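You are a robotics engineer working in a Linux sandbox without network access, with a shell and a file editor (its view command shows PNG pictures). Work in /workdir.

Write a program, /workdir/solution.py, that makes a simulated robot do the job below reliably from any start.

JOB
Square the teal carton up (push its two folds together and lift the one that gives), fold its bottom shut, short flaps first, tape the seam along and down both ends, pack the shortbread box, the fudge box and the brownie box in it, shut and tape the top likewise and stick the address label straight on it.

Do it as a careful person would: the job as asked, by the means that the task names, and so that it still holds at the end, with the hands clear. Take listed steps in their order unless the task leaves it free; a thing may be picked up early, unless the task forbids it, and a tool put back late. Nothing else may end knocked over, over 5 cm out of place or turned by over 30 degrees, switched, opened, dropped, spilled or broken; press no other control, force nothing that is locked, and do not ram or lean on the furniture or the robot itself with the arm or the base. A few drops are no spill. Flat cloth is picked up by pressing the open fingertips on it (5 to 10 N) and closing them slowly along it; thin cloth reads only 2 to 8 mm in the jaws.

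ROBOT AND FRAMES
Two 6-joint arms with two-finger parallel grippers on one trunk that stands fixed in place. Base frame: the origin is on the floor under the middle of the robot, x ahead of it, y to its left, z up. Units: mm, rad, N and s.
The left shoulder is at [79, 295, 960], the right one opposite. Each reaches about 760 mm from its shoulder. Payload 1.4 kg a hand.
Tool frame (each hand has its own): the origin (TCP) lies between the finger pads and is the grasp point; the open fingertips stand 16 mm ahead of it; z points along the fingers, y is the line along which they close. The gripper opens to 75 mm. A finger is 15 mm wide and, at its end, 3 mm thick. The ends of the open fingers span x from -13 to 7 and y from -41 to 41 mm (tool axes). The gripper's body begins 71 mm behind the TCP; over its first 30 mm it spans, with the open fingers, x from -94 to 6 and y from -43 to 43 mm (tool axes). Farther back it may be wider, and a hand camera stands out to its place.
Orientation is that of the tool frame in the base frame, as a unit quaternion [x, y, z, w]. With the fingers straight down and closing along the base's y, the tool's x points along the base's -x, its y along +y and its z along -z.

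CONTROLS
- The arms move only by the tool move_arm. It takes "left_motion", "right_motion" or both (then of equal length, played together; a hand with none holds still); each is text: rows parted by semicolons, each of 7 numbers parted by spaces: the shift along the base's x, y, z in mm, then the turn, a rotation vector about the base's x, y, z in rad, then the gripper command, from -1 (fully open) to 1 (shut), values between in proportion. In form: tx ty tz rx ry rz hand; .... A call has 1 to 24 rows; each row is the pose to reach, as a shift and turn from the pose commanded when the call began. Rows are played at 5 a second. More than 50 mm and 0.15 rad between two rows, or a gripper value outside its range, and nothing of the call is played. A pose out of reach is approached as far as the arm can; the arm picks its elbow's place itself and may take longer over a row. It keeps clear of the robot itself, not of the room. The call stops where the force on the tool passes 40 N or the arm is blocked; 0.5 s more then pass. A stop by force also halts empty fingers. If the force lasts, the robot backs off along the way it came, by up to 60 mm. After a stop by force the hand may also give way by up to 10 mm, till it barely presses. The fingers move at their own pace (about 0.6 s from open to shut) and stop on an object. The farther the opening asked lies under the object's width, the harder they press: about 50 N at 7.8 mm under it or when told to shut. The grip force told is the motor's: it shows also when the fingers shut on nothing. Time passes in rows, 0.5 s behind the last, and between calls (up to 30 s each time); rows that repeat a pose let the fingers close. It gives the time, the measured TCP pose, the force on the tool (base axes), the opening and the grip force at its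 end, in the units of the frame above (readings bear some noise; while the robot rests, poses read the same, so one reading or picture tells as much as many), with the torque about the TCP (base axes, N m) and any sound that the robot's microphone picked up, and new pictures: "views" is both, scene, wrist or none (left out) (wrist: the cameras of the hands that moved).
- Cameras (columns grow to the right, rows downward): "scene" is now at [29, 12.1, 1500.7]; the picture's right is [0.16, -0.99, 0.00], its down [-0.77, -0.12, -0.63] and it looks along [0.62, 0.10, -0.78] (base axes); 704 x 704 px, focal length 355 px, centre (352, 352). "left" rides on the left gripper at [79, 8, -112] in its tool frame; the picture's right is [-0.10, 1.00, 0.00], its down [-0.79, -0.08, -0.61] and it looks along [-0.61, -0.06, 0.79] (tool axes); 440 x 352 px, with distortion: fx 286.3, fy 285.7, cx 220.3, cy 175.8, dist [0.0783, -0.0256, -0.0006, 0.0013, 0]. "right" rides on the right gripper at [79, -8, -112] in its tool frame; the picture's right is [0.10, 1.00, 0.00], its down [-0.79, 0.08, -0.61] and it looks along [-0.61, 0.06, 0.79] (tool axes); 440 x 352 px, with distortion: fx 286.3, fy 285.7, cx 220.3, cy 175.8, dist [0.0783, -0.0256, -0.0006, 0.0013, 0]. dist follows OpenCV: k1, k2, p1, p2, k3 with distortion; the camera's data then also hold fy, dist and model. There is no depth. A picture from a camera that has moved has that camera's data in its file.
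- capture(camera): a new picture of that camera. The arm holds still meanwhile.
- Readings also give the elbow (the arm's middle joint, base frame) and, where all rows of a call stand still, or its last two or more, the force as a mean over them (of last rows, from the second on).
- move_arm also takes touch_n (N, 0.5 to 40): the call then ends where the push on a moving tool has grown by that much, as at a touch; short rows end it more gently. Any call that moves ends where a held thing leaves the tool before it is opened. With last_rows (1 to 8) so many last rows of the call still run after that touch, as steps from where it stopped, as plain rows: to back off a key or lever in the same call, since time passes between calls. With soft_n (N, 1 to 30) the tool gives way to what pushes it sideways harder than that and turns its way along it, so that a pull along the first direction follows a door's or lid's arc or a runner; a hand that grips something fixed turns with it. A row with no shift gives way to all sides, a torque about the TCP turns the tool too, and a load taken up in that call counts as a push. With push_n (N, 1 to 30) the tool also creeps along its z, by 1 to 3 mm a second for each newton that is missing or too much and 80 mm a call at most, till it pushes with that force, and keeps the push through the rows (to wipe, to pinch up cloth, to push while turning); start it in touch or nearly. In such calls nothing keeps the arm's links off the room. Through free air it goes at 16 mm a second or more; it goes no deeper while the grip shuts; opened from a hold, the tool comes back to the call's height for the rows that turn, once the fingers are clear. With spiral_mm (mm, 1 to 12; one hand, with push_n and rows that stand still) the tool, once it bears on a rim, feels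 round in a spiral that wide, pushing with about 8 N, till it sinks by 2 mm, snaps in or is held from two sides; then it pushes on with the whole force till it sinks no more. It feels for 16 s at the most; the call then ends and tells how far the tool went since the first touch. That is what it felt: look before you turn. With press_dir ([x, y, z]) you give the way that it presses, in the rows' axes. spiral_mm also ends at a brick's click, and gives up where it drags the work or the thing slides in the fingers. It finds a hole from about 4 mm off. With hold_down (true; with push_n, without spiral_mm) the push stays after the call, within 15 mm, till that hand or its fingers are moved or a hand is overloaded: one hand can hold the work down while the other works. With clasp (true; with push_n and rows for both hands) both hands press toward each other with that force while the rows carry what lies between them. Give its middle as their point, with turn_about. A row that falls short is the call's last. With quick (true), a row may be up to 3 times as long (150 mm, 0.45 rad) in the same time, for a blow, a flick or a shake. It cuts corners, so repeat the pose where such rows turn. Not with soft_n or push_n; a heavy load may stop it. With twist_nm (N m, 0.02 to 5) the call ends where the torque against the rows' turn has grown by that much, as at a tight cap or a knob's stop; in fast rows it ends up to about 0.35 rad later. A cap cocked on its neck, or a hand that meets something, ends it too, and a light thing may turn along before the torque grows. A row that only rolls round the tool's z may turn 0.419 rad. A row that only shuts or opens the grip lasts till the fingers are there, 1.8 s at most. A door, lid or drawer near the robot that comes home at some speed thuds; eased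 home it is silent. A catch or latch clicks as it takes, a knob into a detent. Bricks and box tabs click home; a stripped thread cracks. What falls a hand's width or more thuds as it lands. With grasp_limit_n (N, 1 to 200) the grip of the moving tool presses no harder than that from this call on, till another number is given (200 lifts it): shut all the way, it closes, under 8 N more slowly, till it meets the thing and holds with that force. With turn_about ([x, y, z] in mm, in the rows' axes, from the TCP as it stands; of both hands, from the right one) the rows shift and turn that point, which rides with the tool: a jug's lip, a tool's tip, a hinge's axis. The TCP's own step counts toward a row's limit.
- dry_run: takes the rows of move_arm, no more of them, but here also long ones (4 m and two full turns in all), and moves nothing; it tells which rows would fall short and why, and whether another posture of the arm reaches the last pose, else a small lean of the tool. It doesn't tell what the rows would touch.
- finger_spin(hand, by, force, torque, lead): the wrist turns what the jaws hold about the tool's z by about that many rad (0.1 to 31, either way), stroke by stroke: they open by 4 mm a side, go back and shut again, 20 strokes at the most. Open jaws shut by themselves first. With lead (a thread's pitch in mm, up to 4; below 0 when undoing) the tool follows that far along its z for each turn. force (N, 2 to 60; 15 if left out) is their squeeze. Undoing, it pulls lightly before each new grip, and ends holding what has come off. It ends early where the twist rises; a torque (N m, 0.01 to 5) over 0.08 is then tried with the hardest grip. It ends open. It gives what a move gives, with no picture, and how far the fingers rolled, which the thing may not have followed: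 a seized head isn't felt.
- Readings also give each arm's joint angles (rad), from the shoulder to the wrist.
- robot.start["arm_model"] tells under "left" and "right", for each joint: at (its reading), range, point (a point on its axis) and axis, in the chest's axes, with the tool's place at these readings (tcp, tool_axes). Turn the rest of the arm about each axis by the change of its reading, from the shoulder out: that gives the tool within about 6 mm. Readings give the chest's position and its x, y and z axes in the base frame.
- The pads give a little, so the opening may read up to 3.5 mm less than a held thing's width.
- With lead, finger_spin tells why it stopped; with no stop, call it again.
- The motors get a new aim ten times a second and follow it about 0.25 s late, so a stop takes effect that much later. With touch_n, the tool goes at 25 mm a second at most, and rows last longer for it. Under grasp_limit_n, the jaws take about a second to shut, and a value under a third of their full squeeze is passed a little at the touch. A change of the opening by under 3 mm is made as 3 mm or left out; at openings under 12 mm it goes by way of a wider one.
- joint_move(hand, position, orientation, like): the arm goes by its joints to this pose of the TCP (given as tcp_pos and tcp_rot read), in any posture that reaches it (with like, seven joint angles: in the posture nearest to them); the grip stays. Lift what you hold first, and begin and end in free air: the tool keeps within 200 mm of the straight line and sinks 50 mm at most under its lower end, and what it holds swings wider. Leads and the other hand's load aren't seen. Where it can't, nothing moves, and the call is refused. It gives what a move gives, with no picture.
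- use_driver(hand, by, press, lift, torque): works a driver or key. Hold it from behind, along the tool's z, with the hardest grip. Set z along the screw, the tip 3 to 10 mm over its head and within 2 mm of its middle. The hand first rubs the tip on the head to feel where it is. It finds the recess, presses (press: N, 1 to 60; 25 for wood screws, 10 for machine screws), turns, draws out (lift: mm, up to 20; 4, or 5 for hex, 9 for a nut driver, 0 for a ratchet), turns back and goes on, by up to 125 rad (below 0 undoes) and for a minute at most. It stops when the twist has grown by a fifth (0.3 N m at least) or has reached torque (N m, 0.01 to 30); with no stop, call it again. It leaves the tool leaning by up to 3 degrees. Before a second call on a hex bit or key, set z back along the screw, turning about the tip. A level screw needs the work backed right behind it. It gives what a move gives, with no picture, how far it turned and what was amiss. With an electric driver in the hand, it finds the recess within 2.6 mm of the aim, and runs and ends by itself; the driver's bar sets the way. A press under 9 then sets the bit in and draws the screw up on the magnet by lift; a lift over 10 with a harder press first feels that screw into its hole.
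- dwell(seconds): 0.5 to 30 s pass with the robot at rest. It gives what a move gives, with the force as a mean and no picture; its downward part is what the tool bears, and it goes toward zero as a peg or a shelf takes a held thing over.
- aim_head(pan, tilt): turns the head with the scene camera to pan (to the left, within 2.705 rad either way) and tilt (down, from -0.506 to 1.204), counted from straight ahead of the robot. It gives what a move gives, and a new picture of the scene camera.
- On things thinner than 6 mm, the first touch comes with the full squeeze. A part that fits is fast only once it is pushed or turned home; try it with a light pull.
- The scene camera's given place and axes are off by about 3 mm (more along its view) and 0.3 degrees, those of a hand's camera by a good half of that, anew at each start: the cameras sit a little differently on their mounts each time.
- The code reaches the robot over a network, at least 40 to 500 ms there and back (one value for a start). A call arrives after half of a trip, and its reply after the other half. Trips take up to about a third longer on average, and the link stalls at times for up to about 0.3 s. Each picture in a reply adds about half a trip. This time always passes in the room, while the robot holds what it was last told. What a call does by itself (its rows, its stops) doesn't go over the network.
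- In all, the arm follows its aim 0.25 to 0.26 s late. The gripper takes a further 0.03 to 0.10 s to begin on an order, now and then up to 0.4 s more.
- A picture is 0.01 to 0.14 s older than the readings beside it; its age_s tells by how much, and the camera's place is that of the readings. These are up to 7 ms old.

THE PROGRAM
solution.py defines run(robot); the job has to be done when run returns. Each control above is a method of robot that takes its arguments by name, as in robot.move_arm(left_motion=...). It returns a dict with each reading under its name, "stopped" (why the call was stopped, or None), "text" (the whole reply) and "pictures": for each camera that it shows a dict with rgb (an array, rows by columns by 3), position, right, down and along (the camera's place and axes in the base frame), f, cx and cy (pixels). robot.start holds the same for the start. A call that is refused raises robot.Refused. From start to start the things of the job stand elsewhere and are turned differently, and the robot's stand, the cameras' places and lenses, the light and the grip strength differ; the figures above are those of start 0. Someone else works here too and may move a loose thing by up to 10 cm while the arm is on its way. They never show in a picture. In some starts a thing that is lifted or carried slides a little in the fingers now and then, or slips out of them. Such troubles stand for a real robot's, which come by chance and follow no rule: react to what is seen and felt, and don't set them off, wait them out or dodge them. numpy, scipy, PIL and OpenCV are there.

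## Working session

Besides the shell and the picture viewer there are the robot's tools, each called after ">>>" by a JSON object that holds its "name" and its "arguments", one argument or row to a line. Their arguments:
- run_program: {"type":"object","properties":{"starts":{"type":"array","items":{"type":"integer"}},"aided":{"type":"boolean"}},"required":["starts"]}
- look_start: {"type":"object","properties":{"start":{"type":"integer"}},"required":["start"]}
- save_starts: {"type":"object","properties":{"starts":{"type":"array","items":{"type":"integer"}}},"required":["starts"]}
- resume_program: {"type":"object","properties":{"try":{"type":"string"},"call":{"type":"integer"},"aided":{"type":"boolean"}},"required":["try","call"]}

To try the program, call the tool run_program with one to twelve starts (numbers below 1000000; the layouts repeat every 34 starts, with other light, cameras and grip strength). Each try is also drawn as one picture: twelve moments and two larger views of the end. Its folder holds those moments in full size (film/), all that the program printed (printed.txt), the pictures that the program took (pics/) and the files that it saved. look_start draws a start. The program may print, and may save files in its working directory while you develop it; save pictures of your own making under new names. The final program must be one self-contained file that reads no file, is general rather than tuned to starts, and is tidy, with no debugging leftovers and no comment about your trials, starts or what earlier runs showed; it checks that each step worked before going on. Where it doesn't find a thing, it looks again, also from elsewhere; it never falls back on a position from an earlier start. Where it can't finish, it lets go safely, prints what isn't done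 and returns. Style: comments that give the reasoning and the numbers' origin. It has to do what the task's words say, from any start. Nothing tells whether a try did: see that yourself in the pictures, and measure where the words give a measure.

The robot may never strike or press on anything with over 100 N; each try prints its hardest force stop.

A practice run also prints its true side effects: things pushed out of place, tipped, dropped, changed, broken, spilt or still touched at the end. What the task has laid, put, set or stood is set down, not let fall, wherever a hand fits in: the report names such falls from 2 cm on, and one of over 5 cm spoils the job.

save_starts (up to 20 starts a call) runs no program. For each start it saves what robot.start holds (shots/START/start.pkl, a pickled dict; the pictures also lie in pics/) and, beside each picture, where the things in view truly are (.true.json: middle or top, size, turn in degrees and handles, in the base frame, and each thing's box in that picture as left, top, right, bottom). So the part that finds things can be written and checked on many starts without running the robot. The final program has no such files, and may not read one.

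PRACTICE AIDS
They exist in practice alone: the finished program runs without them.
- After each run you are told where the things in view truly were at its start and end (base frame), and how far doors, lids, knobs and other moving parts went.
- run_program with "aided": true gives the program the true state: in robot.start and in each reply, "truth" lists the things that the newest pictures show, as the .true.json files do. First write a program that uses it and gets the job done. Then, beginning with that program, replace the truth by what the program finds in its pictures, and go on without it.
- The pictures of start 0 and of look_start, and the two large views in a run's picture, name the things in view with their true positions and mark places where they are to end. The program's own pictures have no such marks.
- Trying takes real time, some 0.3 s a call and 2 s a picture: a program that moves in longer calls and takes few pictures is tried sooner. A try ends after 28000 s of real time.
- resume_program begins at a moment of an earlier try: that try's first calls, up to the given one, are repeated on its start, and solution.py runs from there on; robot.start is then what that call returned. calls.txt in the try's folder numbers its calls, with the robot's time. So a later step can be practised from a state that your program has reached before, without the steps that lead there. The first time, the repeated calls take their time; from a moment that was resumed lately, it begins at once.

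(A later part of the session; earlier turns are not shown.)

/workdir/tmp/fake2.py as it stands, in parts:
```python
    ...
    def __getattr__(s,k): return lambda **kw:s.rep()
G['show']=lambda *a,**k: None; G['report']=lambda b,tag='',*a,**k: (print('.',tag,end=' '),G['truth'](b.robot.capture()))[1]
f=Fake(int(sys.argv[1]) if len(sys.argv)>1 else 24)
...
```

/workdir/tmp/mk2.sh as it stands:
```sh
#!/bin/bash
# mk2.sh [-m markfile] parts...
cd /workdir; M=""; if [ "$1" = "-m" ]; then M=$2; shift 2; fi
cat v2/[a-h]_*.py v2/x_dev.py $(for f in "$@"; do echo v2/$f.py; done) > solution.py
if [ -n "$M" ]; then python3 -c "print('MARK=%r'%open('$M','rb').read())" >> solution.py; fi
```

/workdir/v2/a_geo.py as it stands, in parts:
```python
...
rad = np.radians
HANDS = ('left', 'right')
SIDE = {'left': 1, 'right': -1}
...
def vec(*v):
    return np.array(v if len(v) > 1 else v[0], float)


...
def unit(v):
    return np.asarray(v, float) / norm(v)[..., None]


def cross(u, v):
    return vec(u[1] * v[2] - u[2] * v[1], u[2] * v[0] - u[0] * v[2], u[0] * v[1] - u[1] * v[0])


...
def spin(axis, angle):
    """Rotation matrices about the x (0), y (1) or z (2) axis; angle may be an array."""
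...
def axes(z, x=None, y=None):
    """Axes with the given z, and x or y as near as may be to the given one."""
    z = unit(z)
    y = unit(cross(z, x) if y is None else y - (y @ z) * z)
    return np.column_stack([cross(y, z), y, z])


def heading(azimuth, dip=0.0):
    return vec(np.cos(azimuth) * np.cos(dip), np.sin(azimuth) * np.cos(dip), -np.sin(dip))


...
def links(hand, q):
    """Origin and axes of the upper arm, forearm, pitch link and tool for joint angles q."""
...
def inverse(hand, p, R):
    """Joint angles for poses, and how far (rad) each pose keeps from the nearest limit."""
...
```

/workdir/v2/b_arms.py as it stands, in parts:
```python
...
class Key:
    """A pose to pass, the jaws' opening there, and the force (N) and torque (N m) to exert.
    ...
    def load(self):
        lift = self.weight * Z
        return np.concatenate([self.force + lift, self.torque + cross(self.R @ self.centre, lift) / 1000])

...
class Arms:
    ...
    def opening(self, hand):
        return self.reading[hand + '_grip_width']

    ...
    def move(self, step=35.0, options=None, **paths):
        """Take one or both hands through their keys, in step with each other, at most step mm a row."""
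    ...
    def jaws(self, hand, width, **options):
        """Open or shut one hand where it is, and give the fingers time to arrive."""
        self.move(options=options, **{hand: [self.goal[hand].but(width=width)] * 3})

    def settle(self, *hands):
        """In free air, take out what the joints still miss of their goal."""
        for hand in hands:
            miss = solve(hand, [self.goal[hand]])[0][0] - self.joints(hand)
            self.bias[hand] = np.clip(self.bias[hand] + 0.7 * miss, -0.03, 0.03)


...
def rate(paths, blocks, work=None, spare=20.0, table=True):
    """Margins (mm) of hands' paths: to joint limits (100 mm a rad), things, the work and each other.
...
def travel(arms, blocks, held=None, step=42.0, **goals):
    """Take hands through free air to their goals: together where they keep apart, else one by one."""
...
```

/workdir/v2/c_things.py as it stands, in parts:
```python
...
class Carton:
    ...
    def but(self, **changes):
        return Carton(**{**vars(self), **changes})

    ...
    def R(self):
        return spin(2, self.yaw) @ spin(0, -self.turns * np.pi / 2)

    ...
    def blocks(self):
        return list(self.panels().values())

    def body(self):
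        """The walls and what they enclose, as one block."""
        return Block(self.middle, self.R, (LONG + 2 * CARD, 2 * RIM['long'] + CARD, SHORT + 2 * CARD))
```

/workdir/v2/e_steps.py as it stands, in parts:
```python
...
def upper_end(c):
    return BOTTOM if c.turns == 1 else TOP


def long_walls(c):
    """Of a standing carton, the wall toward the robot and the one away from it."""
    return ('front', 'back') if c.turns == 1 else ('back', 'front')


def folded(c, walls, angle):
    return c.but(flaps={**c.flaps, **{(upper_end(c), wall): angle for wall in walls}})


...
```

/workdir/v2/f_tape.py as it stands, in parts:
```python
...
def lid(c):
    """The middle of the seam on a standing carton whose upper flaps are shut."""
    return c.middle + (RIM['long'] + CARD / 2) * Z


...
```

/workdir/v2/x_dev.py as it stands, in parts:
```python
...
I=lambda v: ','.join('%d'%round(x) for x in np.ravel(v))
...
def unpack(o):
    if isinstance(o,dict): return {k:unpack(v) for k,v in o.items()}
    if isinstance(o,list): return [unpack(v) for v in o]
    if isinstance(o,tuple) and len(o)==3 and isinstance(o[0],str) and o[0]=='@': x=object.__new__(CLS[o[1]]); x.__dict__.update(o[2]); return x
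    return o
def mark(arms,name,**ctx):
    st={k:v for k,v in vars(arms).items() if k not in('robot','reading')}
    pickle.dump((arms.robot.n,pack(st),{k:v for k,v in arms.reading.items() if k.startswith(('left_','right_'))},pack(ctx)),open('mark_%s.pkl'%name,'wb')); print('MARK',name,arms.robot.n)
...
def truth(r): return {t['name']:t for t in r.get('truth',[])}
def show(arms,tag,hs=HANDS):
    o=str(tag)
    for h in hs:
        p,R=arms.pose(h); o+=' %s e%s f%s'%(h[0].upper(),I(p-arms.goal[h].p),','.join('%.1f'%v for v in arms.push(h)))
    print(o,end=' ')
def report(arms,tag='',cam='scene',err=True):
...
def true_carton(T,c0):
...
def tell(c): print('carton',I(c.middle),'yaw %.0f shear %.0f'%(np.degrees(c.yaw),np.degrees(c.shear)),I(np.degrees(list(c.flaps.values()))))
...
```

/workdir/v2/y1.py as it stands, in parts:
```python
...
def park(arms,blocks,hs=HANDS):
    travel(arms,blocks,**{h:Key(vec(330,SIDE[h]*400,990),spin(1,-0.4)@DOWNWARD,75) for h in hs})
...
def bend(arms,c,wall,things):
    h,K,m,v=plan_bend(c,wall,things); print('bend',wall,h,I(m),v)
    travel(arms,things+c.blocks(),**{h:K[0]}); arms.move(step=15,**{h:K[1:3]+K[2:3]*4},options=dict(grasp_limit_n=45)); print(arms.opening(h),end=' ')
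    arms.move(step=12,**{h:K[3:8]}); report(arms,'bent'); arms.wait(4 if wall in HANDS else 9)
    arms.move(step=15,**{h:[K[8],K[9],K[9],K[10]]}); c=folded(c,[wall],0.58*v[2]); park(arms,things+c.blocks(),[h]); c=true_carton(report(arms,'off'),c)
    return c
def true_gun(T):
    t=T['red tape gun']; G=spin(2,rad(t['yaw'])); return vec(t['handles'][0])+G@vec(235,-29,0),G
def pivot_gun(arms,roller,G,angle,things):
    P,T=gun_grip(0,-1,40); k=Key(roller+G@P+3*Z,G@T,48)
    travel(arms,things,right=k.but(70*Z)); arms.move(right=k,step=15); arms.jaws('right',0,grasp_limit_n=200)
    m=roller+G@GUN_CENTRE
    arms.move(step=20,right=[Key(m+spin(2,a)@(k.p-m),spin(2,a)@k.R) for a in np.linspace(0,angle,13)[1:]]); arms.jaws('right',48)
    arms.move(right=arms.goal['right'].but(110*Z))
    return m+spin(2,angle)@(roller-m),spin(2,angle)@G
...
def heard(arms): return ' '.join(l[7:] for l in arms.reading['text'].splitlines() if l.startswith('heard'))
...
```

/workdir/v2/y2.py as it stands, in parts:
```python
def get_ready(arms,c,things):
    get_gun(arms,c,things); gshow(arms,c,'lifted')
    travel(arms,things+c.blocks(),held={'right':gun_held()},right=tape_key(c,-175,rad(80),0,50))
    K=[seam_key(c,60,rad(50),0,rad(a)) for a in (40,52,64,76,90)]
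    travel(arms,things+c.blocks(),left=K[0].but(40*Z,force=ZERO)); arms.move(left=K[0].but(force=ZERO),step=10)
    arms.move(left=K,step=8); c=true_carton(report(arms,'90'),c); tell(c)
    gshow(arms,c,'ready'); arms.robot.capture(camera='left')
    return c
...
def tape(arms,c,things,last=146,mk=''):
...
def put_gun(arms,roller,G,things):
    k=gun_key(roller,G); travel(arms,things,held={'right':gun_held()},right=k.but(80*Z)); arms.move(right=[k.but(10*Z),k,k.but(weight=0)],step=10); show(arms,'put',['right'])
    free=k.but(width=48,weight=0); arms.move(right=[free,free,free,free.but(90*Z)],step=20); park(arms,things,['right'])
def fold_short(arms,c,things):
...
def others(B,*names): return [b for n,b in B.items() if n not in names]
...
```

```bash
cd /workdir && cat v2/r6.py v2/f_tape.py
```

```text
def main(arms,ctx):
    things=ctx['things']; c=ctx['c']
    for w in HANDS: c=bend(arms,c,w,things)
    mark(arms,'bent',c=c,things=things)
    fold_short(arms,c,things); park(arms,things+c.blocks()); T=report(arms,'short'); c=true_carton(T,folded(c,HANDS,1.57)); tell(c)
    if min(c.flaps[upper_end(c),w] for w in HANDS)<1.4: return
    for w in long_walls(c)[::-1]: c=bend(arms,c,w,things)
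    tell(c); mark(arms,'long',c=c,things=things); T=report(arms)
    B=true_things(T); things=[b for n,b in B.items() if n not in('roll','handle','nose')]
    roller,G=pivot_gun(arms,*true_gun(T),rad(60),things+c.blocks()); park(arms,things+c.blocks(),['right'])
    c=get_ready(arms,c,things); mark(arms,'gun',c=c,things=things,roller=roller,G=G)
    c=tape(arms,c,things); put_gun(arms,roller,G,things+c.blocks()); report(arms,'gun down'); mark(arms,'taped',c=c,things=things)


# ------------------------------------------------------------------ taping
# The gun's own axes: x from handle to nose, y toward the side with the roll, z off the table
# when it lies there; the origin is the middle of its roller.

ROLLER = 12.0
GUN_WEIGHT, GUN_CENTRE = 4.6, vec(-135, 45, 0)
GUN_BALLS = vec([[x, 29, 0, 19] for x in (-280, -250, -220, -190)] + [[0, 0, z, 13] for z in (-17, 17)] + [[-40, 22, 0, 30]]
                + [[-113 + 25 * np.cos(a), 58 + 25 * np.sin(a), 0, 38] for a in rad(np.arange(0, 360, 60))])


def gun_grip(lean, way, along):
    """Fingertips and tool axes, in the gun's axes, for a grip on its handle; way 1 has the camera toward the nose."""
    return vec(along - 235, 29, -17), axes(vec(np.sin(lean), 0, -np.cos(lean)), x=way * X)


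WORK_GRIP = gun_grip(rad(10), 1, 52)


def gun_key(roller, G, force=ZERO, grip=None):
    grip = grip or WORK_GRIP
    p, R = roller + G @ grip[0], G @ grip[1]
    return Key(p, R, 0, force, cross(roller - p, force) / 1000, GUN_WEIGHT, (GUN_CENTRE - grip[0]) @ grip[1])


def gun_held(grip=WORK_GRIP):
    return np.column_stack([(GUN_BALLS[:, :3] - grip[0]) @ grip[1], GUN_BALLS[:, 3]])


def gun_axes(ahead, pitch):
    """The gun standing on its roller; at a pitch over a right angle its handle leans ahead."""
    nose, side = ahead * np.cos(pitch) - Z * np.sin(pitch), cross(Z, ahead)
    return np.column_stack([nose, cross(side, nose), side])


def lid(c):
    """The middle of the seam on a standing carton whose upper flaps are shut."""
    return c.middle + (RIM['long'] + CARD / 2) * Z


def roller_at(c, gone):
    """The roller's middle, and the way it presses, so far along the tape from the middle of the seam."""
    ahead, half, bend = -c.R[:, 0], LONG / 2 + CARD, ROLLER * np.pi / 2
    over = max(abs(gone) - half, 0)
    turn = min(over, bend) / ROLLER
    out = Z * np.cos(turn) + np.sign(gone) * ahead * np.sin(turn)
    return lid(c) + ahead * np.clip(gone, -half, half) + ROLLER * out - max(over - bend, 0) * Z, -out


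def tape_key(c, gone, pitch, press, off=0.0):
    roller, inward = roller_at(c, gone)
    return gun_key(roller - off * inward, gun_axes(-c.R[:, 0], pitch), press * inward)


def seam_key(c, along, dip, turn=0.0, angle=np.pi / 2, press=14.0):
    """The left hand's fingertips, one on each long flap 60 mm from its crease, so far from the middle of the seam."""
    z = heading(c.yaw + turn, dip)
    p = lid(c) - along * c.R[:, 0] + (60 * np.cos(angle) + 7 * np.cos(dip)) * Z
    width = min(75, SHORT + CARD - 120 * np.sin(angle))
    return Key(p, axes(z, y=cross(Z, c.R[:, 0])), width, -press * np.sin(angle) * Z)


def steady_key(c, v):
    """The left hand presses on the far flap, clear of the gun."""
    along, aside, turn, dip, roll = v
    z = heading(c.yaw + turn, dip)
    R = axes(z, y=cross(Z, z)) @ spin(2, roll)
    return Key(lid(c) - along * c.R[:, 0] + aside * cross(Z, c.R[:, 0]) + R @ (np.clip(3 * R[2], -1, 1) * (7, 3, 0)), R, 0, -13 * Z)


def plan_steady(c, things, last=rad(130)):
    keys, gun = [tape_key(c, g, p, 4) for g, p in ((0, rad(100)), (108, last), (180, last))], gun_held()
    body = [c.body()]

    def margins(_, v):
        key = steady_key(c, v)
        hand = arm_balls('left', solve('left', [key])[0], np.zeros(1))[0]
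        gap = min((cdist(k.p + gun[:, :3] @ k.R.T, hand) - RADII - gun[:, 3:]).min() for k in keys)
        return np.r_[rate({'left': [key] * 3, 'right': keys}, things, lambda i: body, 25), gap]
    v, margin = best_of(margins, [(None, [70, 55, -0.55, 0.55, roll], [20, 40, -1.2, 0.45, -2], [80, 58, 0.3, 1.3, 2]) for roll in (-1.3, -0.5, 0.3)], 150)[1:]
    return steady_key(c, v), margin, v
```

```bash
cd /workdir && cat > v2/r7.py <<'E'
def main(arms,ctx):
    B=ctx['B']; c=true_carton(report(arms),ctx['c']); things=others(B); print(list(B))
    for w in HANDS: c=bend(arms,c,w,things)
    mark(arms,'bent',c=c,B=B)
    fold_short(arms,c,things); park(arms,things+c.blocks()); T=report(arms,'short'); c=true_carton(T,folded(c,HANDS,1.57)); tell(c)
    if min(c.flaps[upper_end(c),w] for w in HANDS)<1.3: return
    for w in long_walls(c)[::-1]: c=bend(arms,c,w,things)
    tell(c); mark(arms,'long',c=c,B=B); T=report(arms)
    things=others(B,'roll','handle','nose'); roller,G=true_gun(T)
    c=get_ready(arms,c,things); mark(arms,'gun',c=c,B=B,roller=roller,G=G)
    c=tape(arms,c,things); put_gun(arms,roller,G,things+c.blocks()); T=report(arms,'gun down')
    pivot_gun(arms,*true_gun(T),rad(-60),things+c.blocks()); park(arms,things+c.blocks()); report(arms); mark(arms,'taped',c=c,B=B)
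E
tmp/mk2.sh -m runs/069_start24/mark_packed.pkl y1 y2 r7 && python3 tmp/fake2.py 24 2>&1 | grep -v '^ ' | cut -c1-150
```

```text
.  ['swirl lollipop', 'peppermint stick', 'roll', 'handle', 'nose', 'gingerbread roof', 'biscuit holder', 'green-dotted tree biscuit', 'leaflet', 'lab
bend left right 63,104,155,34,114,32 [ 6.51 -0.42  0.83]
3.2 . bent . off bend right right 45,101,154,32,114,35 [-14.37   0.33   0.87]
3.2 . bent . off MARK bent 297
short 37,99,83,13,74,34,69,86,24,95,28 [-0.21 -0.45  0.64  1.08  1.6  10.    0.76  0.64  0.93  1.13 -0.5   6.34]
52/61/4.5 61/64/4.5 [] | 92/47/4.5 95/70/4.5 [] | 137/55/3.0 120/51/2.7 [] | 166/65/2.0 141/49/2.0 [] | . dwelt . off . short carton 465,-162,792 yaw 
bend front left 18,20,94,20,55,67 [81.   -1.19  1.27]
3.2 . bent . off bend back left 28,52,93,22,64,67 [-81.     1.24   1.27]
3.2 . bent . off carton 465,-162,792 yaw -57 shear 90 90,91,90,93,42,90,42,90
MARK long 329
.  .  retry a pose is out of the right arm's reach 328,-402,990
.  retry a pose is out of the right arm's reach 328,-402,990
.  retry a pose is out of the right arm's reach 328,-402,990
lifted roller -13,365,59 err 1,1,-1 0,1,-1 .       handle 102,48,-249 ctr -69,5,-299
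. 90 carton 465,-162,792 yaw -57 shear 90 90,91,90,93,42,90,42,90
ready roller -184,-17,-26 err -13,-17,21 -4,4,2 .       handle 267,-1,223 ctr 176,14,133
MARK gun 347
-135/-50/85/0/0: -161,-23,-14 [] | -126/-50/85/0/0: -133,-10,-37 [] | -120/-50/85/3.5/0: -67,12,-58 [] | -67/-25/85/3.5/0: -13,6,-28 [] | -67/-2/85/3.
. steady 0/12/118/0/-5: 6,8,-23 [] | 45/12/132/0/-5: 52,-8,-14 [] | 85/12/146/0/-5: 92,-6,-15 [] | 155/12/146/0/-5: 160,0,-19 [] | 155/-16/146/0/0: 14

sim 203 s, cpu 12 s
```

>>> {"name": "resume_program", "arguments": {
  "try": "069_start24",
  "call": 278,
  "aided": true
}}

```text
start 24: the program ran to its end; ended at 923 s after 143 calls; force stops 0; side effects: none; picture: runs/070_start24/film.png
truly, at the start (base frame, mm): teal carton middle [475.0, -55.0, 742.0], turned -90.0 degrees; shortbread box middle [335.0, 226.0, 759.0], turned 105.0 degrees; teal carton inside top [430.0, -55.0, 818.0], turned -90.0 degrees; fudge box middle [483.0, 241.0, 756.0], turned 157.0 degrees; brownie box middle [641.0, -105.0, 758.0], turned -86.0 degrees; address label middle [593.0, 195.0, 815.0], turned -90.0 degrees; teal carton back bottom flap middle [386.0, -205.0, 751.0], turned to 0.0 degrees (shut 90.0, open 0.0); teal carton front bottom flap middle [386.0, -55.0, 742.0], turned to 0.0 degrees (shut 90.0, open 0.0); teal carton left bottom flap middle [390.0, -25.0, 748.0], turned to 0.0 degrees (shut 90.0, open 0.0); teal carton back wall middle [475.0, -205.0, 751.0], turned to 178.0 degrees (shut 90.0, open 0.0); swirl lollipop middle [448.0, 408.0, 779.0], turned -90.0 degrees; peppermint stick middle [401.0, 408.0, 772.0], turned 0.0 degrees; teal carton left wall middle [475.0, -25.0, 748.0], turned to 2.0 degrees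 (shut 90.0, open 0.0); teal carton back top flap middle [564.0, -205.0, 751.0], turned to 0.0 degrees (shut 90.0, open 0.0); green-dotted tree biscuit middle [555.0, 386.0, 783.0], turned 0.0 degrees; label feeder middle [631.0, 195.0, 777.0], turned -90.0 degrees
truly, at the end (base frame, mm): teal carton middle [394.0, -211.0, 792.0], turned 125.0 degrees; teal carton front top flap middle [425.0, -189.0, 843.0], turned to 90.3 degrees (shut 90.0, open 0.0); teal carton left top flap middle [497.0, -223.0, 839.0], turned to 90.0 degrees (shut 90.0, open 0.0); red tape gun middle [512.0, -435.0, 769.0], turned 2.0 degrees; teal carton left wall middle [519.0, -255.0, 792.0], turned to 90.1 degrees (shut 90.0, open 0.0); teal carton back top flap middle [489.0, -145.0, 843.0], turned to 90.3 degrees (shut 90.0, open 0.0); teal carton right top flap middle [418.0, -111.0, 839.0], turned to 90.0 degrees (shut 90.0, open 0.0); teal carton front bottom flap middle [425.0, -189.0, 742.0], turned to 90.0 degrees (shut 90.0, open 0.0); teal carton right wall middle [396.0, -80.0, 792.0], turned to 90.1 degrees (shut 90.0, open 0.0); teal carton back wall middle [520.0, -123.0, 792.0], turned to 89.9 degrees (shut 90.0, open 0.0)
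truly, parts that move: teal carton back bottom flap turns from 90 (shut) to 0 (open) degrees: 0 at the start, 0 to 90.3 on the way, 90.3 at the end; teal carton front bottom flap turns from 90 (shut) to 0 (open) degrees: 0 at the start, 0 to 90.3 on the way, 90 at the end; teal carton left bottom flap turns from 90 (shut) to 0 (open) degrees: 0 at the start, 0 to 90.1 on the way, 89.7 at the end; teal carton back wall turns from 90 (shut) to 0 (open) degrees: 178 at the start, 89.8 to 178 on the way, 89.9 at the end; teal carton left wall turns from 90 (shut) to 0 (open) degrees: 2 at the start, 2 to 90.2 on the way, 90.1 at the end; teal carton back top flap turns from 90 (shut) to 0 (open) degrees: 0 at the start, -1.2 to 90.3 on the way, 90.3 at the end; teal carton front top flap turns from 90 (shut) to 0 (open) degrees: 1 at the start, -0.1 to 90.3 on the way, 90.3 at the end; teal carton left top flap turns from 90 (shut) to 0 (open) degrees: 0.1 at the start, -0.2 to 136.8 on the way, 90 at the end
ftf=42 ltf=86 lw=90 | 394,-211,792 y125 t90
carton 457,-167,792 yaw -55 shear 90 90,91,90,93,42,90,43,86
MARK long 355
 L e2,-3,-1 f-0.6,0.3,1.6 R e-1,-2,-2 f-0.2,0.4,1.1 # ftf=42 ltf=86 lw=90 | 394,-211,792 y125 t90
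# ftf=42 ltf=86 lw=90 | 394,-211,792 y125 t90
gun grip 21.8
lifted roller -222,-36,24 err 1,0,-1 0,-1,0  L e2,-3,1 f-0.4,0.4,0.6 R e-1,1,-2 f0.3,0.3,5.0 # ftf=42 lbf=89 ltf=86 lw=90 | 394,-211,792 y125 t90
     handle -1,-5,-3 ctr -1,-5,-3
90 L e-13,9,-6 f2.8,-3.1,-15.9 R e4,2,3 f-0.9,-0.8,4.8 # btf=90 ftf=90 ltf=90 lw=90 rtf=90 | 393,-211,792 y125 t90
carton 457,-167,792 yaw -55 shear 90 90,91,90,93,90,90,90,90
ready roller -172,-5,-45 err -2,-5,3 0,0,0  L e-13,9,-6 f2.8,-3.1,-15.9 R e4,2,3 f-0.9,-0.8,4.8 # btf=90 ftf=90 ltf=90 lw=90 rtf=90 | 393,-211,792 y125 t90
     handle 2,4,3 ctr 2,2,3
MARK gun 370
-135/-50/85/0/0: -138,-1,-51 [] | -126/-50/85/0/0: -128,-1,-50 [] | -120/-50/85/3.5/0: -125,-2,-46 [rip] | -125/-25/85/3.5/0: -125,1,-28 [rip] | -125/-2/85/3.5/0: -125,2,-4 [rip] | -126/-2/85/0/0: -128,3,-5 [] | -125/18/85/0/0: -126,0,16 [] | -109/18/87/0/0: -107,-1,19 [] | -109/12/87/0/-2.5: -107,1,11 [rip] | -109/12/87/0/-5: -108,1,10 [] | -75/12/95/0/-5: -79,-3,13 [rip] | -45/12/105/0/-5: -48,-2,14 [rip, rip] | steady 53,95,96,30,37,31,23,131,109,98,43,37 [68.95 58.   -0.85  0.51 -0.34]
steady L e0,-3,-7 f-0.3,1.8,-11.2 R e2,-3,3 f-0.2,0.5,-0.8 # btf=90 ftf=90 ltf=90 lw=90 rtf=90 | 393,-211,792 y125 t90
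0/12/118/0/-5: 0,-1,17 [rip, rip] | 45/12/132/0/-5: 47,2,17 [rip] | 85/12/146/0/-5: 81,2,17 [rip, rip] | 97/12/146/0/-5: 99,2,17 [rip] | 97/19/146/0/0: 99,0,24 [] | 119/19/146/0/0: 124,-2,21 [] | 119/1/146/0/0: 122,-1,2 [] | 115/1/146/-2.5/0: 114,0,2 [rip] | 114/1/146/-4/0: 113,1,3 [] | 114/-20/146/-4/0: 114,-2,-18 [rip] | 114/-43/146/-4/0: 114,-1,-42 [rip] | 114/-43/138/-4/0: 113,2,-44 [] | 114/-43/130/-4/0: 113,-1,-43 [snap] | 124/-48/138/0/0: 128,-2,-48 [] | 160/-48/138/0/0: 162,1,-52 [] | 160/60/110/0/0: 163,-2,60 [] | -200/70/80/0/0: -198,5,69 [] | end L e0,-3,-7 f-0.3,1.8,-11.4 R e-5,-1,2 f0.6,0.6,3.7 # btf=90 ftf=90 ltf=90 lw=90 rtf=90 | 394,-211,792 y125 t90
taped L e6,-1,0 f-0.7,0.2,0.5 R e-5,-1,3 f0.8,0.6,3.7 # btf=90 ftf=90 ltf=90 lw=90 | 394,-211,792 y125 t90
put R e0,-2,0 f0.0,0.3,-0.4 gun down L e5,-1,-1 f-0.7,0.1,1.1 R e-1,-1,-1 f-0.1,0.2,0.6 # btf=90 ftf=90 ltf=90 lw=90 rtf=90 | 394,-211,792 y125 t90
 L e4,-1,-1 f-0.7,0.1,1.2 R e-1,1,0 f0.3,-0.1,-0.1 # btf=90 ftf=90 ltf=90 lw=90 rtf=90 | 394,-211,792 y125 t90
MARK taped 420
```

```bash
cd /workdir && cat > v2/r8.py <<'E'
def main(arms,ctx):
    c=ctx['c']; B=ctx['B']; things=others(B)+[c.body()]
    def look(eye,at):
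        # camera looks along tool (-0.61,0,0.79) from (79,8,-128)
        d=unit(at-eye); C=axes(d,x=-Z); R=C@spin(1,rad(37.7)); k=Key(eye-R@vec(79,8,-128),R,75)
        travel(arms,things,left=k); T=truth(arms.robot.capture(camera='left')); return T
    L=vec(580,195,812)
    for eye in ((440,195,860),(470,215,930),(520,320,900),(450,130,815)):
        try: T=look(vec(eye),L)
        except Trouble as e: print(eye,e)
    for n in('address label','label feeder'): print(T.get(n))
E
tmp/mk2.sh -m runs/070_start24/mark_taped.pkl y1 y2 r8 && python3 tmp/fake2.py 24 2>&1 | cut -c1-450
```

```text
(470, 215, 930) a pose is out of the left arm's reach
{'name': 'address label', 'centre': [593.0, 195.0, 815.0], 'size': [56.0, 90.0, 0.0], 'yaw': -90.0, 'tilt': 0, 'foot_top_z': [814.0, 816.0], 'box': [208, 226, 251, 268]}
{'name': 'label feeder', 'centre': [631.0, 195.0, 777.0], 'size': [120.0, 118.0, 75.0], 'yaw': -90.0, 'tilt': 0, 'foot_top_z': [740.0, 815.0], 'box': [187, 205, 274, 286]}

sim 11 s, cpu 0 s
```

>>> {"name": "resume_program", "arguments": {
  "try": "070_start24",
  "call": 420,
  "aided": true
}}

```text
start 24: the program ran to its end; ended at 934 s after 7 calls; force stops 0; side effects: oc label is still touched; picture: runs/071_start24/film.png
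truly, at the start (base frame, mm): teal carton middle [475.0, -55.0, 742.0], turned -90.0 degrees; shortbread box middle [335.0, 226.0, 759.0], turned 105.0 degrees; teal carton inside top [430.0, -55.0, 818.0], turned -90.0 degrees; fudge box middle [483.0, 241.0, 756.0], turned 157.0 degrees; brownie box middle [641.0, -105.0, 758.0], turned -86.0 degrees; address label middle [593.0, 195.0, 815.0], turned -90.0 degrees; teal carton back bottom flap middle [386.0, -205.0, 751.0], turned to 0.0 degrees (shut 90.0, open 0.0); teal carton front bottom flap middle [386.0, -55.0, 742.0], turned to 0.0 degrees (shut 90.0, open 0.0); teal carton left bottom flap middle [390.0, -25.0, 748.0], turned to 0.0 degrees (shut 90.0, open 0.0); teal carton back wall middle [475.0, -205.0, 751.0], turned to 178.0 degrees (shut 90.0, open 0.0); swirl lollipop middle [448.0, 408.0, 779.0], turned -90.0 degrees; peppermint stick middle [401.0, 408.0, 772.0], turned 0.0 degrees; teal carton left wall middle [475.0, -25.0, 748.0], turned to 2.0 degrees (shut 90.0, open 0.0); teal carton back top flap middle [564.0, -205.0, 751.0], turned to 0.0 degrees (shut 90.0, open 0.0); green-dotted tree biscuit middle [555.0, 386.0, 783.0], turned 0.0 degrees; label feeder middle [631.0, 195.0, 777.0], turned -90.0 degrees
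truly, at the end (base frame, mm): teal carton middle [394.0, -211.0, 792.0], turned 125.0 degrees; address label middle [593.0, 195.0, 815.0], turned -90.0 degrees; label feeder middle [631.0, 195.0, 777.0], turned -90.0 degrees; biscuit holder middle [510.0, 408.0, 755.0], turned -90.0 degrees; teal carton front top flap middle [425.0, -189.0, 843.0], turned to 90.3 degrees (shut 90.0, open 0.0); teal carton left top flap middle [497.0, -223.0, 839.0], turned to 90.0 degrees (shut 90.0, open 0.0); red tape gun middle [514.0, -435.0, 769.0], turned 2.0 degrees; teal carton left wall middle [519.0, -255.0, 792.0], turned to 90.1 degrees (shut 90.0, open 0.0); carton leaflet middle [789.0, -80.0, 873.0], turned -90.0 degrees; teal carton back top flap middle [489.0, -145.0, 843.0], turned to 90.3 degrees (shut 90.0, open 0.0); teal carton front bottom flap middle [425.0, -189.0, 742.0], turned to 90.0 degrees (shut 90.0, open 0.0)
truly, parts that move: teal carton back bottom flap turns from 90 (shut) to 0 (open) degrees: 0 at the start, 0 to 90.3 on the way, 90 at the end; teal carton front bottom flap turns from 90 (shut) to 0 (open) degrees: 0 at the start, 0 to 90 on the way, 90 at the end; teal carton left bottom flap turns from 90 (shut) to 0 (open) degrees: 0 at the start, 0 to 90 on the way, 89.7 at the end; teal carton back wall turns from 90 (shut) to 0 (open) degrees: 178 at the start, 89.8 to 178 on the way, 89.9 at the end; teal carton left wall turns from 90 (shut) to 0 (open) degrees: 2 at the start, 2 to 90.2 on the way, 90.1 at the end; teal carton back top flap turns from 90 (shut) to 0 (open) degrees: 0 at the start, -1.2 to 90.3 on the way, 90.3 at the end; teal carton front top flap turns from 90 (shut) to 0 (open) degrees: 0.9 at the start, -0.1 to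 90.3 on the way, 90.3 at the end; teal carton left top flap turns from 90 (shut) to 0 (open) degrees: 0.1 at the start, -0.2 to 136.8 on the way, 90 at the end
(470, 215, 930) a pose is out of the left arm's reach
{'name': 'address label', 'centre': [593.0, 195.0, 815.0], 'size': [56.0, 90.0, 0.0], 'yaw': -90.0, 'tilt': 0, 'foot_top_z': [814.0, 816.0]}
{'name': 'label feeder', 'centre': [631.0, 195.0, 777.0], 'size': [120.0, 118.0, 75.0], 'yaw': -90.0, 'tilt': 0, 'foot_top_z': [740.0, 815.0]}
```

```bash
cd /workdir && python3 - <<'E'
import cv2,glob,numpy as np
fs=sorted(glob.glob('runs/071_start24/pics/*_left.png'))[-3:]
ims=[cv2.resize(cv2.imread(f),None,fx=1.5,fy=1.5,interpolation=cv2.INTER_CUBIC) for f in fs]
s=cv2.imread(sorted(glob.glob('runs/070_start24/pics/*_scene.png'))[-1])[230:230+264,230:560]; ims.append(cv2.resize(s,(660,528),interpolation=cv2.INTER_CUBIC))
cv2.imwrite('tmp/s.png',np.vstack([np.hstack(ims[:2]),np.hstack(ims[2:])]))
E
```

```text
(no output)
```

View /workdir/tmp/s.png

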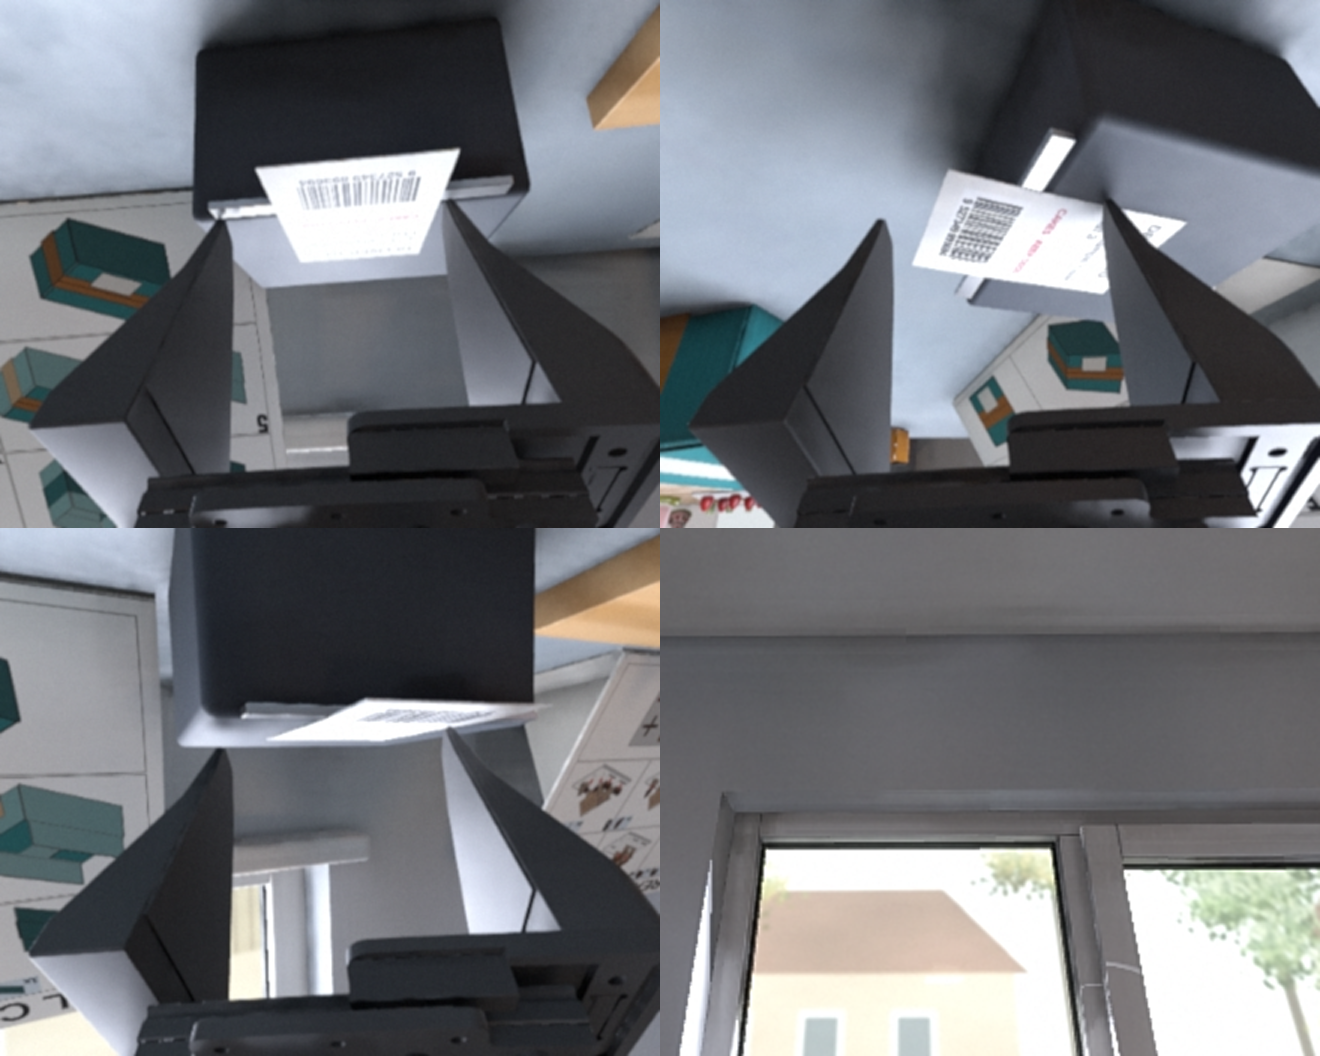

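```bash
cd /workdir && cat > v2/r8.py <<'E'
def look(arms,hand,eye,at,things):
    d=unit(at-eye); best_=None
    for a in rad(np.arange(-180,180,20)):
        R=axes(d,x=-Z)@spin(2,a)@spin(1,rad(37.7)); k=Key(eye-R@vec(79,8*SIDE[hand],-128),R,75); m=rate({hand:[k]},things).min()
        if best_ is None or m>best_[0]: best_=(m,k)
    print('look',best_[0]); travel(arms,things,**{hand:best_[1]})
def lab(arms,tag,cam='right'):
    T=truth(arms.robot.capture(camera=cam)); t=T.get('address label'); show(arms,tag,['left']); print(arms.opening('left'),heard(arms),t and {k:v for k,v in t.items() if k not in('name','box')})
def main(arms,ctx):
    c=ctx['c']; B=ctx['B']; things=others(B)+[c.body()]
    look(arms,'right',vec(470,-50,950),vec(520,195,850),things)
    end=vec(548,195,815); z=heading(0,rad(24)); plans=[]
    for s in (1,-1):
        k=Key(end+12*X-2*Z,axes(z,x=s*Y),26); plans.append((rate({'left':[k,k.but(-40*z)]},things,spare=30).min(),s,k))
    print([p[:2] for p in plans]); k=max(plans,key=lambda p:p[0])[2]
    travel(arms,things,left=k.but(-40*z)); arms.settle('left'); arms.move(step=8,left=k); lab(arms,'in'); arms.robot.capture(camera='left')
    arms.jaws('left',0); k=arms.goal['left']; lab(arms,'shut'); mark(arms,'pinched',c=c,B=B)
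    for d in ((-5,0,10),(-10,0,25),(-30,0,40),(-70,0,60)):
        arms.move(step=5,left=k.but(vec(d))); lab(arms,d)
    arms.robot.capture(camera='left'); mark(arms,'label',c=c,B=B)
E
tmp/mk2.sh -m runs/070_start24/mark_taped.pkl y1 y2 r8 && sed -i "s/^G\['show'\]/G['heard']=lambda a:''; G['show']/" tmp/fake2.py && python3 tmp/fake2.py 24 2>&1 | cut -c1-150 | head -3
```

```text
look 81.30911509552129
[(np.float64(14.220159882787655), 1), (np.float64(14.220159882787822), -1)]
25.99875  {'centre': [593.0, 195.0, 815.0], 'size': [56.0, 90.0, 0.0], 'yaw': -90.0, 'tilt': 0, 'foot_top_z': [814.0, 816.0]}
```

>>> {"name": "resume_program", "arguments": {
  "try": "070_start24",
  "call": 420,
  "aided": true
}}

```text
start 24: the program ran to its end; ended at 942 s after 17 calls; force stops 0; side effects: oc label is still touched; picture: runs/072_start24/film.png
truly, at the start (base frame, mm): teal carton middle [475.0, -55.0, 742.0], turned -90.0 degrees; shortbread box middle [335.0, 226.0, 759.0], turned 105.0 degrees; teal carton inside top [430.0, -55.0, 818.0], turned -90.0 degrees; fudge box middle [483.0, 241.0, 756.0], turned 157.0 degrees; brownie box middle [641.0, -105.0, 758.0], turned -86.0 degrees; address label middle [593.0, 195.0, 815.0], turned -90.0 degrees; teal carton back bottom flap middle [386.0, -205.0, 751.0], turned to 0.0 degrees (shut 90.0, open 0.0); teal carton front bottom flap middle [386.0, -55.0, 742.0], turned to 0.0 degrees (shut 90.0, open 0.0); teal carton left bottom flap middle [390.0, -25.0, 748.0], turned to 0.0 degrees (shut 90.0, open 0.0); teal carton back wall middle [475.0, -205.0, 751.0], turned to 178.0 degrees (shut 90.0, open 0.0); swirl lollipop middle [448.0, 408.0, 779.0], turned -90.0 degrees; peppermint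 stick middle [401.0, 408.0, 772.0], turned 0.0 degrees; teal carton left wall middle [475.0, -25.0, 748.0], turned to 2.0 degrees (shut 90.0, open 0.0); teal carton back top flap middle [564.0, -205.0, 751.0], turned to 0.0 degrees (shut 90.0, open 0.0); green-dotted tree biscuit middle [555.0, 386.0, 783.0], turned 0.0 degrees; label feeder middle [631.0, 195.0, 777.0], turned -90.0 degrees
truly, at the end (base frame, mm): address label middle [516.0, 246.0, 835.0], turned -80.0 degrees; red-dotted tree biscuit middle [555.0, 342.0, 779.0], turned 0.0 degrees; label feeder middle [631.0, 195.0, 777.0], turned -90.0 degrees; swirl lollipop middle [448.0, 408.0, 779.0], turned -90.0 degrees; green-dotted tree biscuit middle [555.0, 386.0, 783.0], turned 0.0 degrees; biscuit holder middle [510.0, 408.0, 755.0], turned -90.0 degrees; peppermint stick middle [401.0, 408.0, 772.0], turned 0.0 degrees; gingerbread roof middle [555.0, 430.0, 792.0], turned 0.0 degrees; swirl lollipop middle [448.0, 468.0, 779.0], turned -90.0 degrees; gingerbread roof middle [555.0, 474.0, 792.0], turned 0.0 degrees
truly, parts that move: teal carton back bottom flap turns from 90 (shut) to 0 (open) degrees: 0 at the start, 0 to 0 on the way, 0 at the end; teal carton front bottom flap turns from 90 (shut) to 0 (open) degrees: 0 at the start, 0 to 90 on the way, 90 at the end; teal carton left bottom flap turns from 90 (shut) to 0 (open) degrees: 0 at the start, 0 to 0 on the way, 0 at the end; teal carton back wall turns from 90 (shut) to 0 (open) degrees: 178 at the start, 178 to 178 on the way, 178 at the end; teal carton left wall turns from 90 (shut) to 0 (open) degrees: 2 at the start, 2 to 90.1 on the way, 90.1 at the end; teal carton back top flap turns from 90 (shut) to 0 (open) degrees: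 0 at the start, 0 to 90.3 on the way, 90.3 at the end; teal carton front top flap turns from 90 (shut) to 0 (open) degrees: 90.3 at the start, 90.3 to 90.3 on the way, 90.3 at the end; teal carton left top flap turns from 90 (shut) to 0 (open) degrees: 90 at the start, 90 to 90 on the way, 90 at the end
look 81.30911509552129
[(np.float64(14.220159882787655), 1), (np.float64(14.220159882787822), -1)]
in L e1,-1,2 f-0.6,0.1,-0.3 26.0  {'centre': [593.0, 195.0, 815.0], 'size': [56.0, 90.0, 0.0], 'yaw': -90.0, 'tilt': 0, 'foot_top_z': [814.0, 816.0]}
shut L e4,-1,6 f-1.7,0.5,-0.2 0.2  {'centre': [596.0, 195.0, 822.0], 'size': [56.0, 90.0, 0.0], 'yaw': -89.0, 'tilt': 4, 'foot_top_z': [815.0, 829.0]}
MARK pinched 427
(-5, 0, 10) L e2,-1,-1 f-3.0,0.9,1.2 0.2  {'centre': [588.0, 196.0, 824.0], 'size': [56.0, 90.0, 0.0], 'yaw': -89.0, 'tilt': 9, 'foot_top_z': [815.0, 832.0]}
(-10, 0, 25) L e-1,0,-6 f-2.6,0.6,1.4 0.2  {'centre': [581.0, 199.0, 829.0], 'size': [56.0, 90.0, 0.0], 'yaw': -89.0, 'tilt': 17, 'foot_top_z': [815.0, 843.0]}
(-30, 0, 40) L e1,12,-11 f-6.1,-0.5,3.3 0.2  {'centre': [561.0, 214.0, 834.0], 'size': [56.0, 90.0, 0.0], 'yaw': -86.0, 'tilt': 25, 'foot_top_z': [815.0, 853.0]}
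(-70, 0, 60) L e0,40,-24 f-10.0,-4.4,6.2 0.2  {'centre': [516.0, 247.0, 835.0], 'size': [56.0, 90.0, 0.0], 'yaw': -80.0, 'tilt': 35, 'foot_top_z': [808.0, 862.0]}
MARK label 436
```

```bash
cd /workdir && python3 - <<'E'
import cv2,glob,numpy as np
fs=sorted(glob.glob('runs/072_start24/pics/*_right.png'))[-6:]
ims=[cv2.resize(cv2.imread(f)[40:290,70:370],None,fx=1.5,fy=1.5,interpolation=cv2.INTER_CUBIC) for f in fs]
l=[cv2.resize(cv2.imread(f),(450,375)) for f in sorted(glob.glob('runs/072_start24/pics/*_left.png'))[-2:]]
cv2.imwrite('tmp/s.png',np.vstack([np.hstack(ims[:3]),np.hstack(ims[3:]),np.hstack(l+[l[0]*0])]))
E
```

```text
(no output)
```

View /workdir/tmp/s.png

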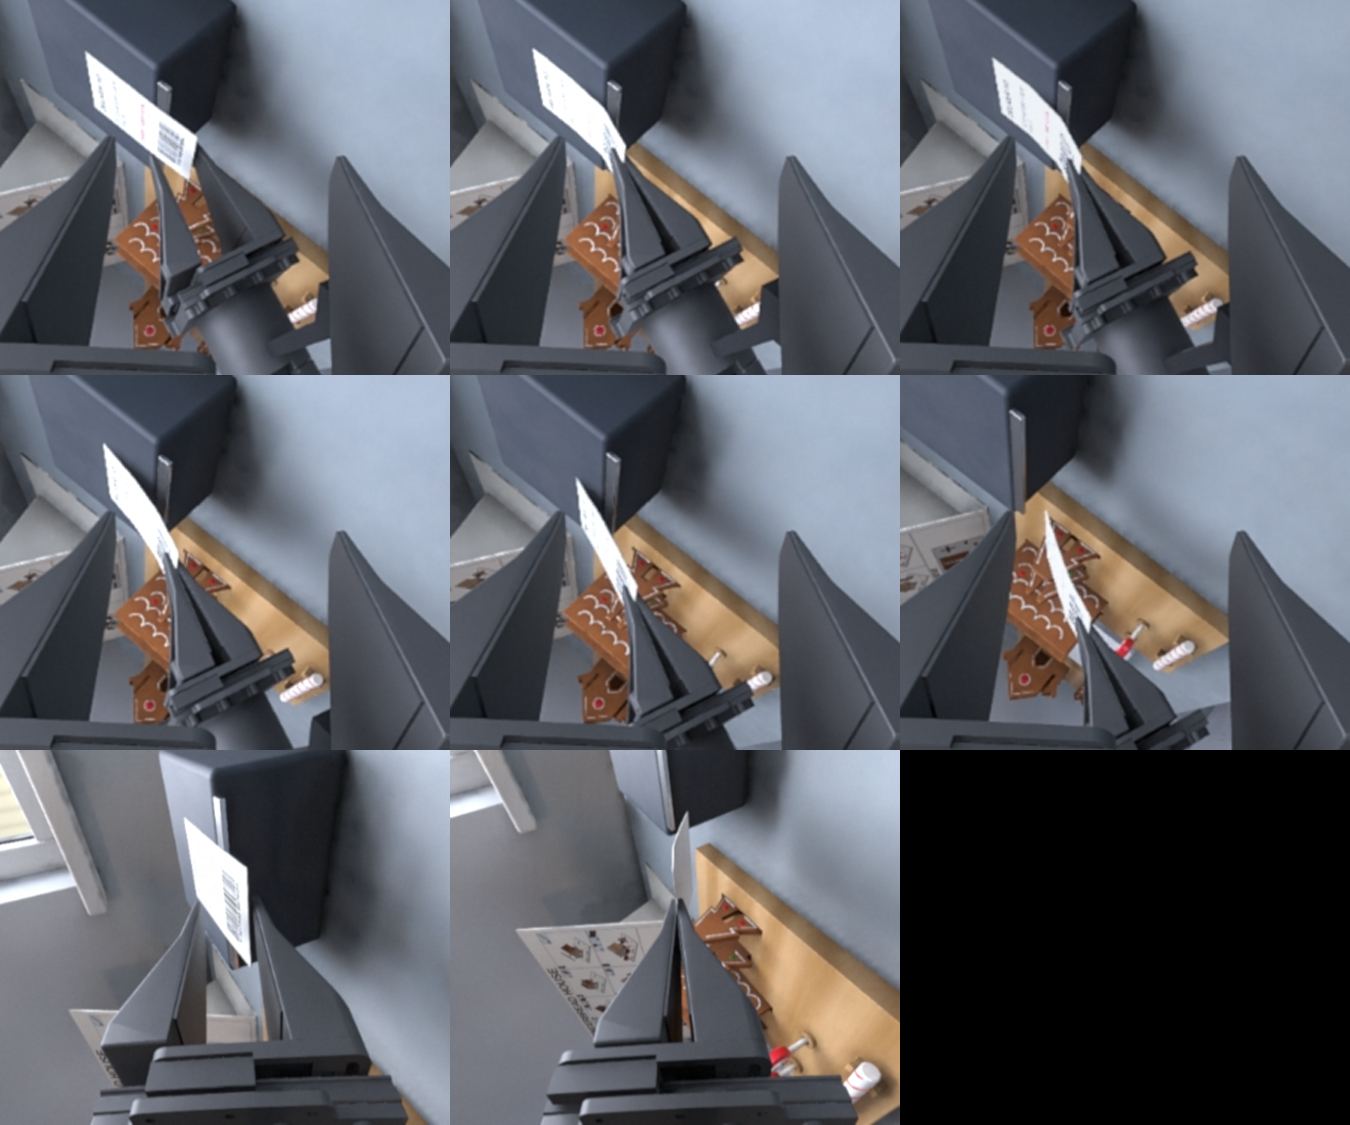

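```bash
cd /workdir && cat > tmp/t2.py <<'E'
exec(open('/workdir/tmp/lib2.py').read()); exec(open('/workdir/v2/x_dev.py').read())
n,st,last,ctx=pickle.load(open('/workdir/runs/072_start24/mark_label.pkl','rb')); st=unpack(st)
j=last['left_joint angles']; q=vec(-j[0],j[1],j[3],j[4],j[5]-np.pi/2,-j[6]); print('read',np.degrees(q),last['left_force'],last['left_elbow'])
p,R=st['commanded']['left']; print('cmd ',np.degrees(inverse('left',p+16*R[:,2],R)[0]))
print(I(links('left',q)[1][0]),I(links('left',q)[2][0]))
E
python3 tmp/t2.py
```

```text
read [-12.38  20.23 151.2  -53.23  21.33 -90.7 ] [10.0, 2.6, -5.2] [168.9, 275.8, 1208.2]
cmd  [-14.47  17.76 151.91 -55.75  13.99 -92.2 ]
169,276,1208 262,256,974
```

```bash
cd /workdir && cat > v2/r9.py <<'E'
def lab(arms,tag,c,cam='scene'):
    T=truth(arms.robot.capture(camera=cam)); t=T.get('address label'); show(arms,tag,['left']); print(arms.opening('left'),heard(arms),t and (I((vec(t['centre'])-lid(c))@spin(2,c.yaw)),t['yaw'],t['tilt'],t['foot_top_z']))
def main(arms,ctx):
    c=ctx['c']; B=ctx['B']; things=others(B); k=arms.goal['left']
    park(arms,things+[c.body()],['right'])
    arms.move(step=6,left=[k.but(vec(d)) for d in ((-5,0,10),(-10,0,25),(-30,0,55),(-50,0,75))]); lab(arms,'off',c); print(np.degrees(c.yaw))
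    a=c.R[:,0]; s=cross(Z,a); mid=lid(c)-46*s; R=axes(heading(c.yaw,rad(30)),x=s*np.sign(k.R[1,0]))
    at=lambda back,up,**kw: Key(mid+(45-back)*a+up*Z,R,**kw)
    travel(arms,things+[c.body()],held={'left':vec([[0,0,z,25] for z in (25,60)])},left=at(61,70)); arms.settle('left'); lab(arms,'over',c); arms.robot.capture(camera='left')
    for back,up in ((61,52),(62,44),(68,35),(73,24),(77,12),(78,5)):
        arms.move(step=5,left=at(back,up)); lab(arms,(back,up),c)
    arms.robot.capture(camera='left'); mark(arms,'laid',c=c,B=B)
    arms.move(step=5,left=[at(78,8,width=10)]*3); lab(arms,'open',c)
    arms.move(step=5,left=[at(100,10,width=10)]); lab(arms,'back',c); arms.robot.capture(camera='left')
    arms.move(step=10,left=[at(120,50,width=10)]); lab(arms,'up',c); arms.robot.capture(camera='left'); mark(arms,'free',c=c,B=B)
E
tmp/mk2.sh -m runs/072_start24/mark_pinched.pkl y1 y2 r9 && python3 tmp/fake2.py 24 2>&1 | cut -c1-150 | tail -3
```

```text
MARK free 454

sim 25 s, cpu 0 s
```

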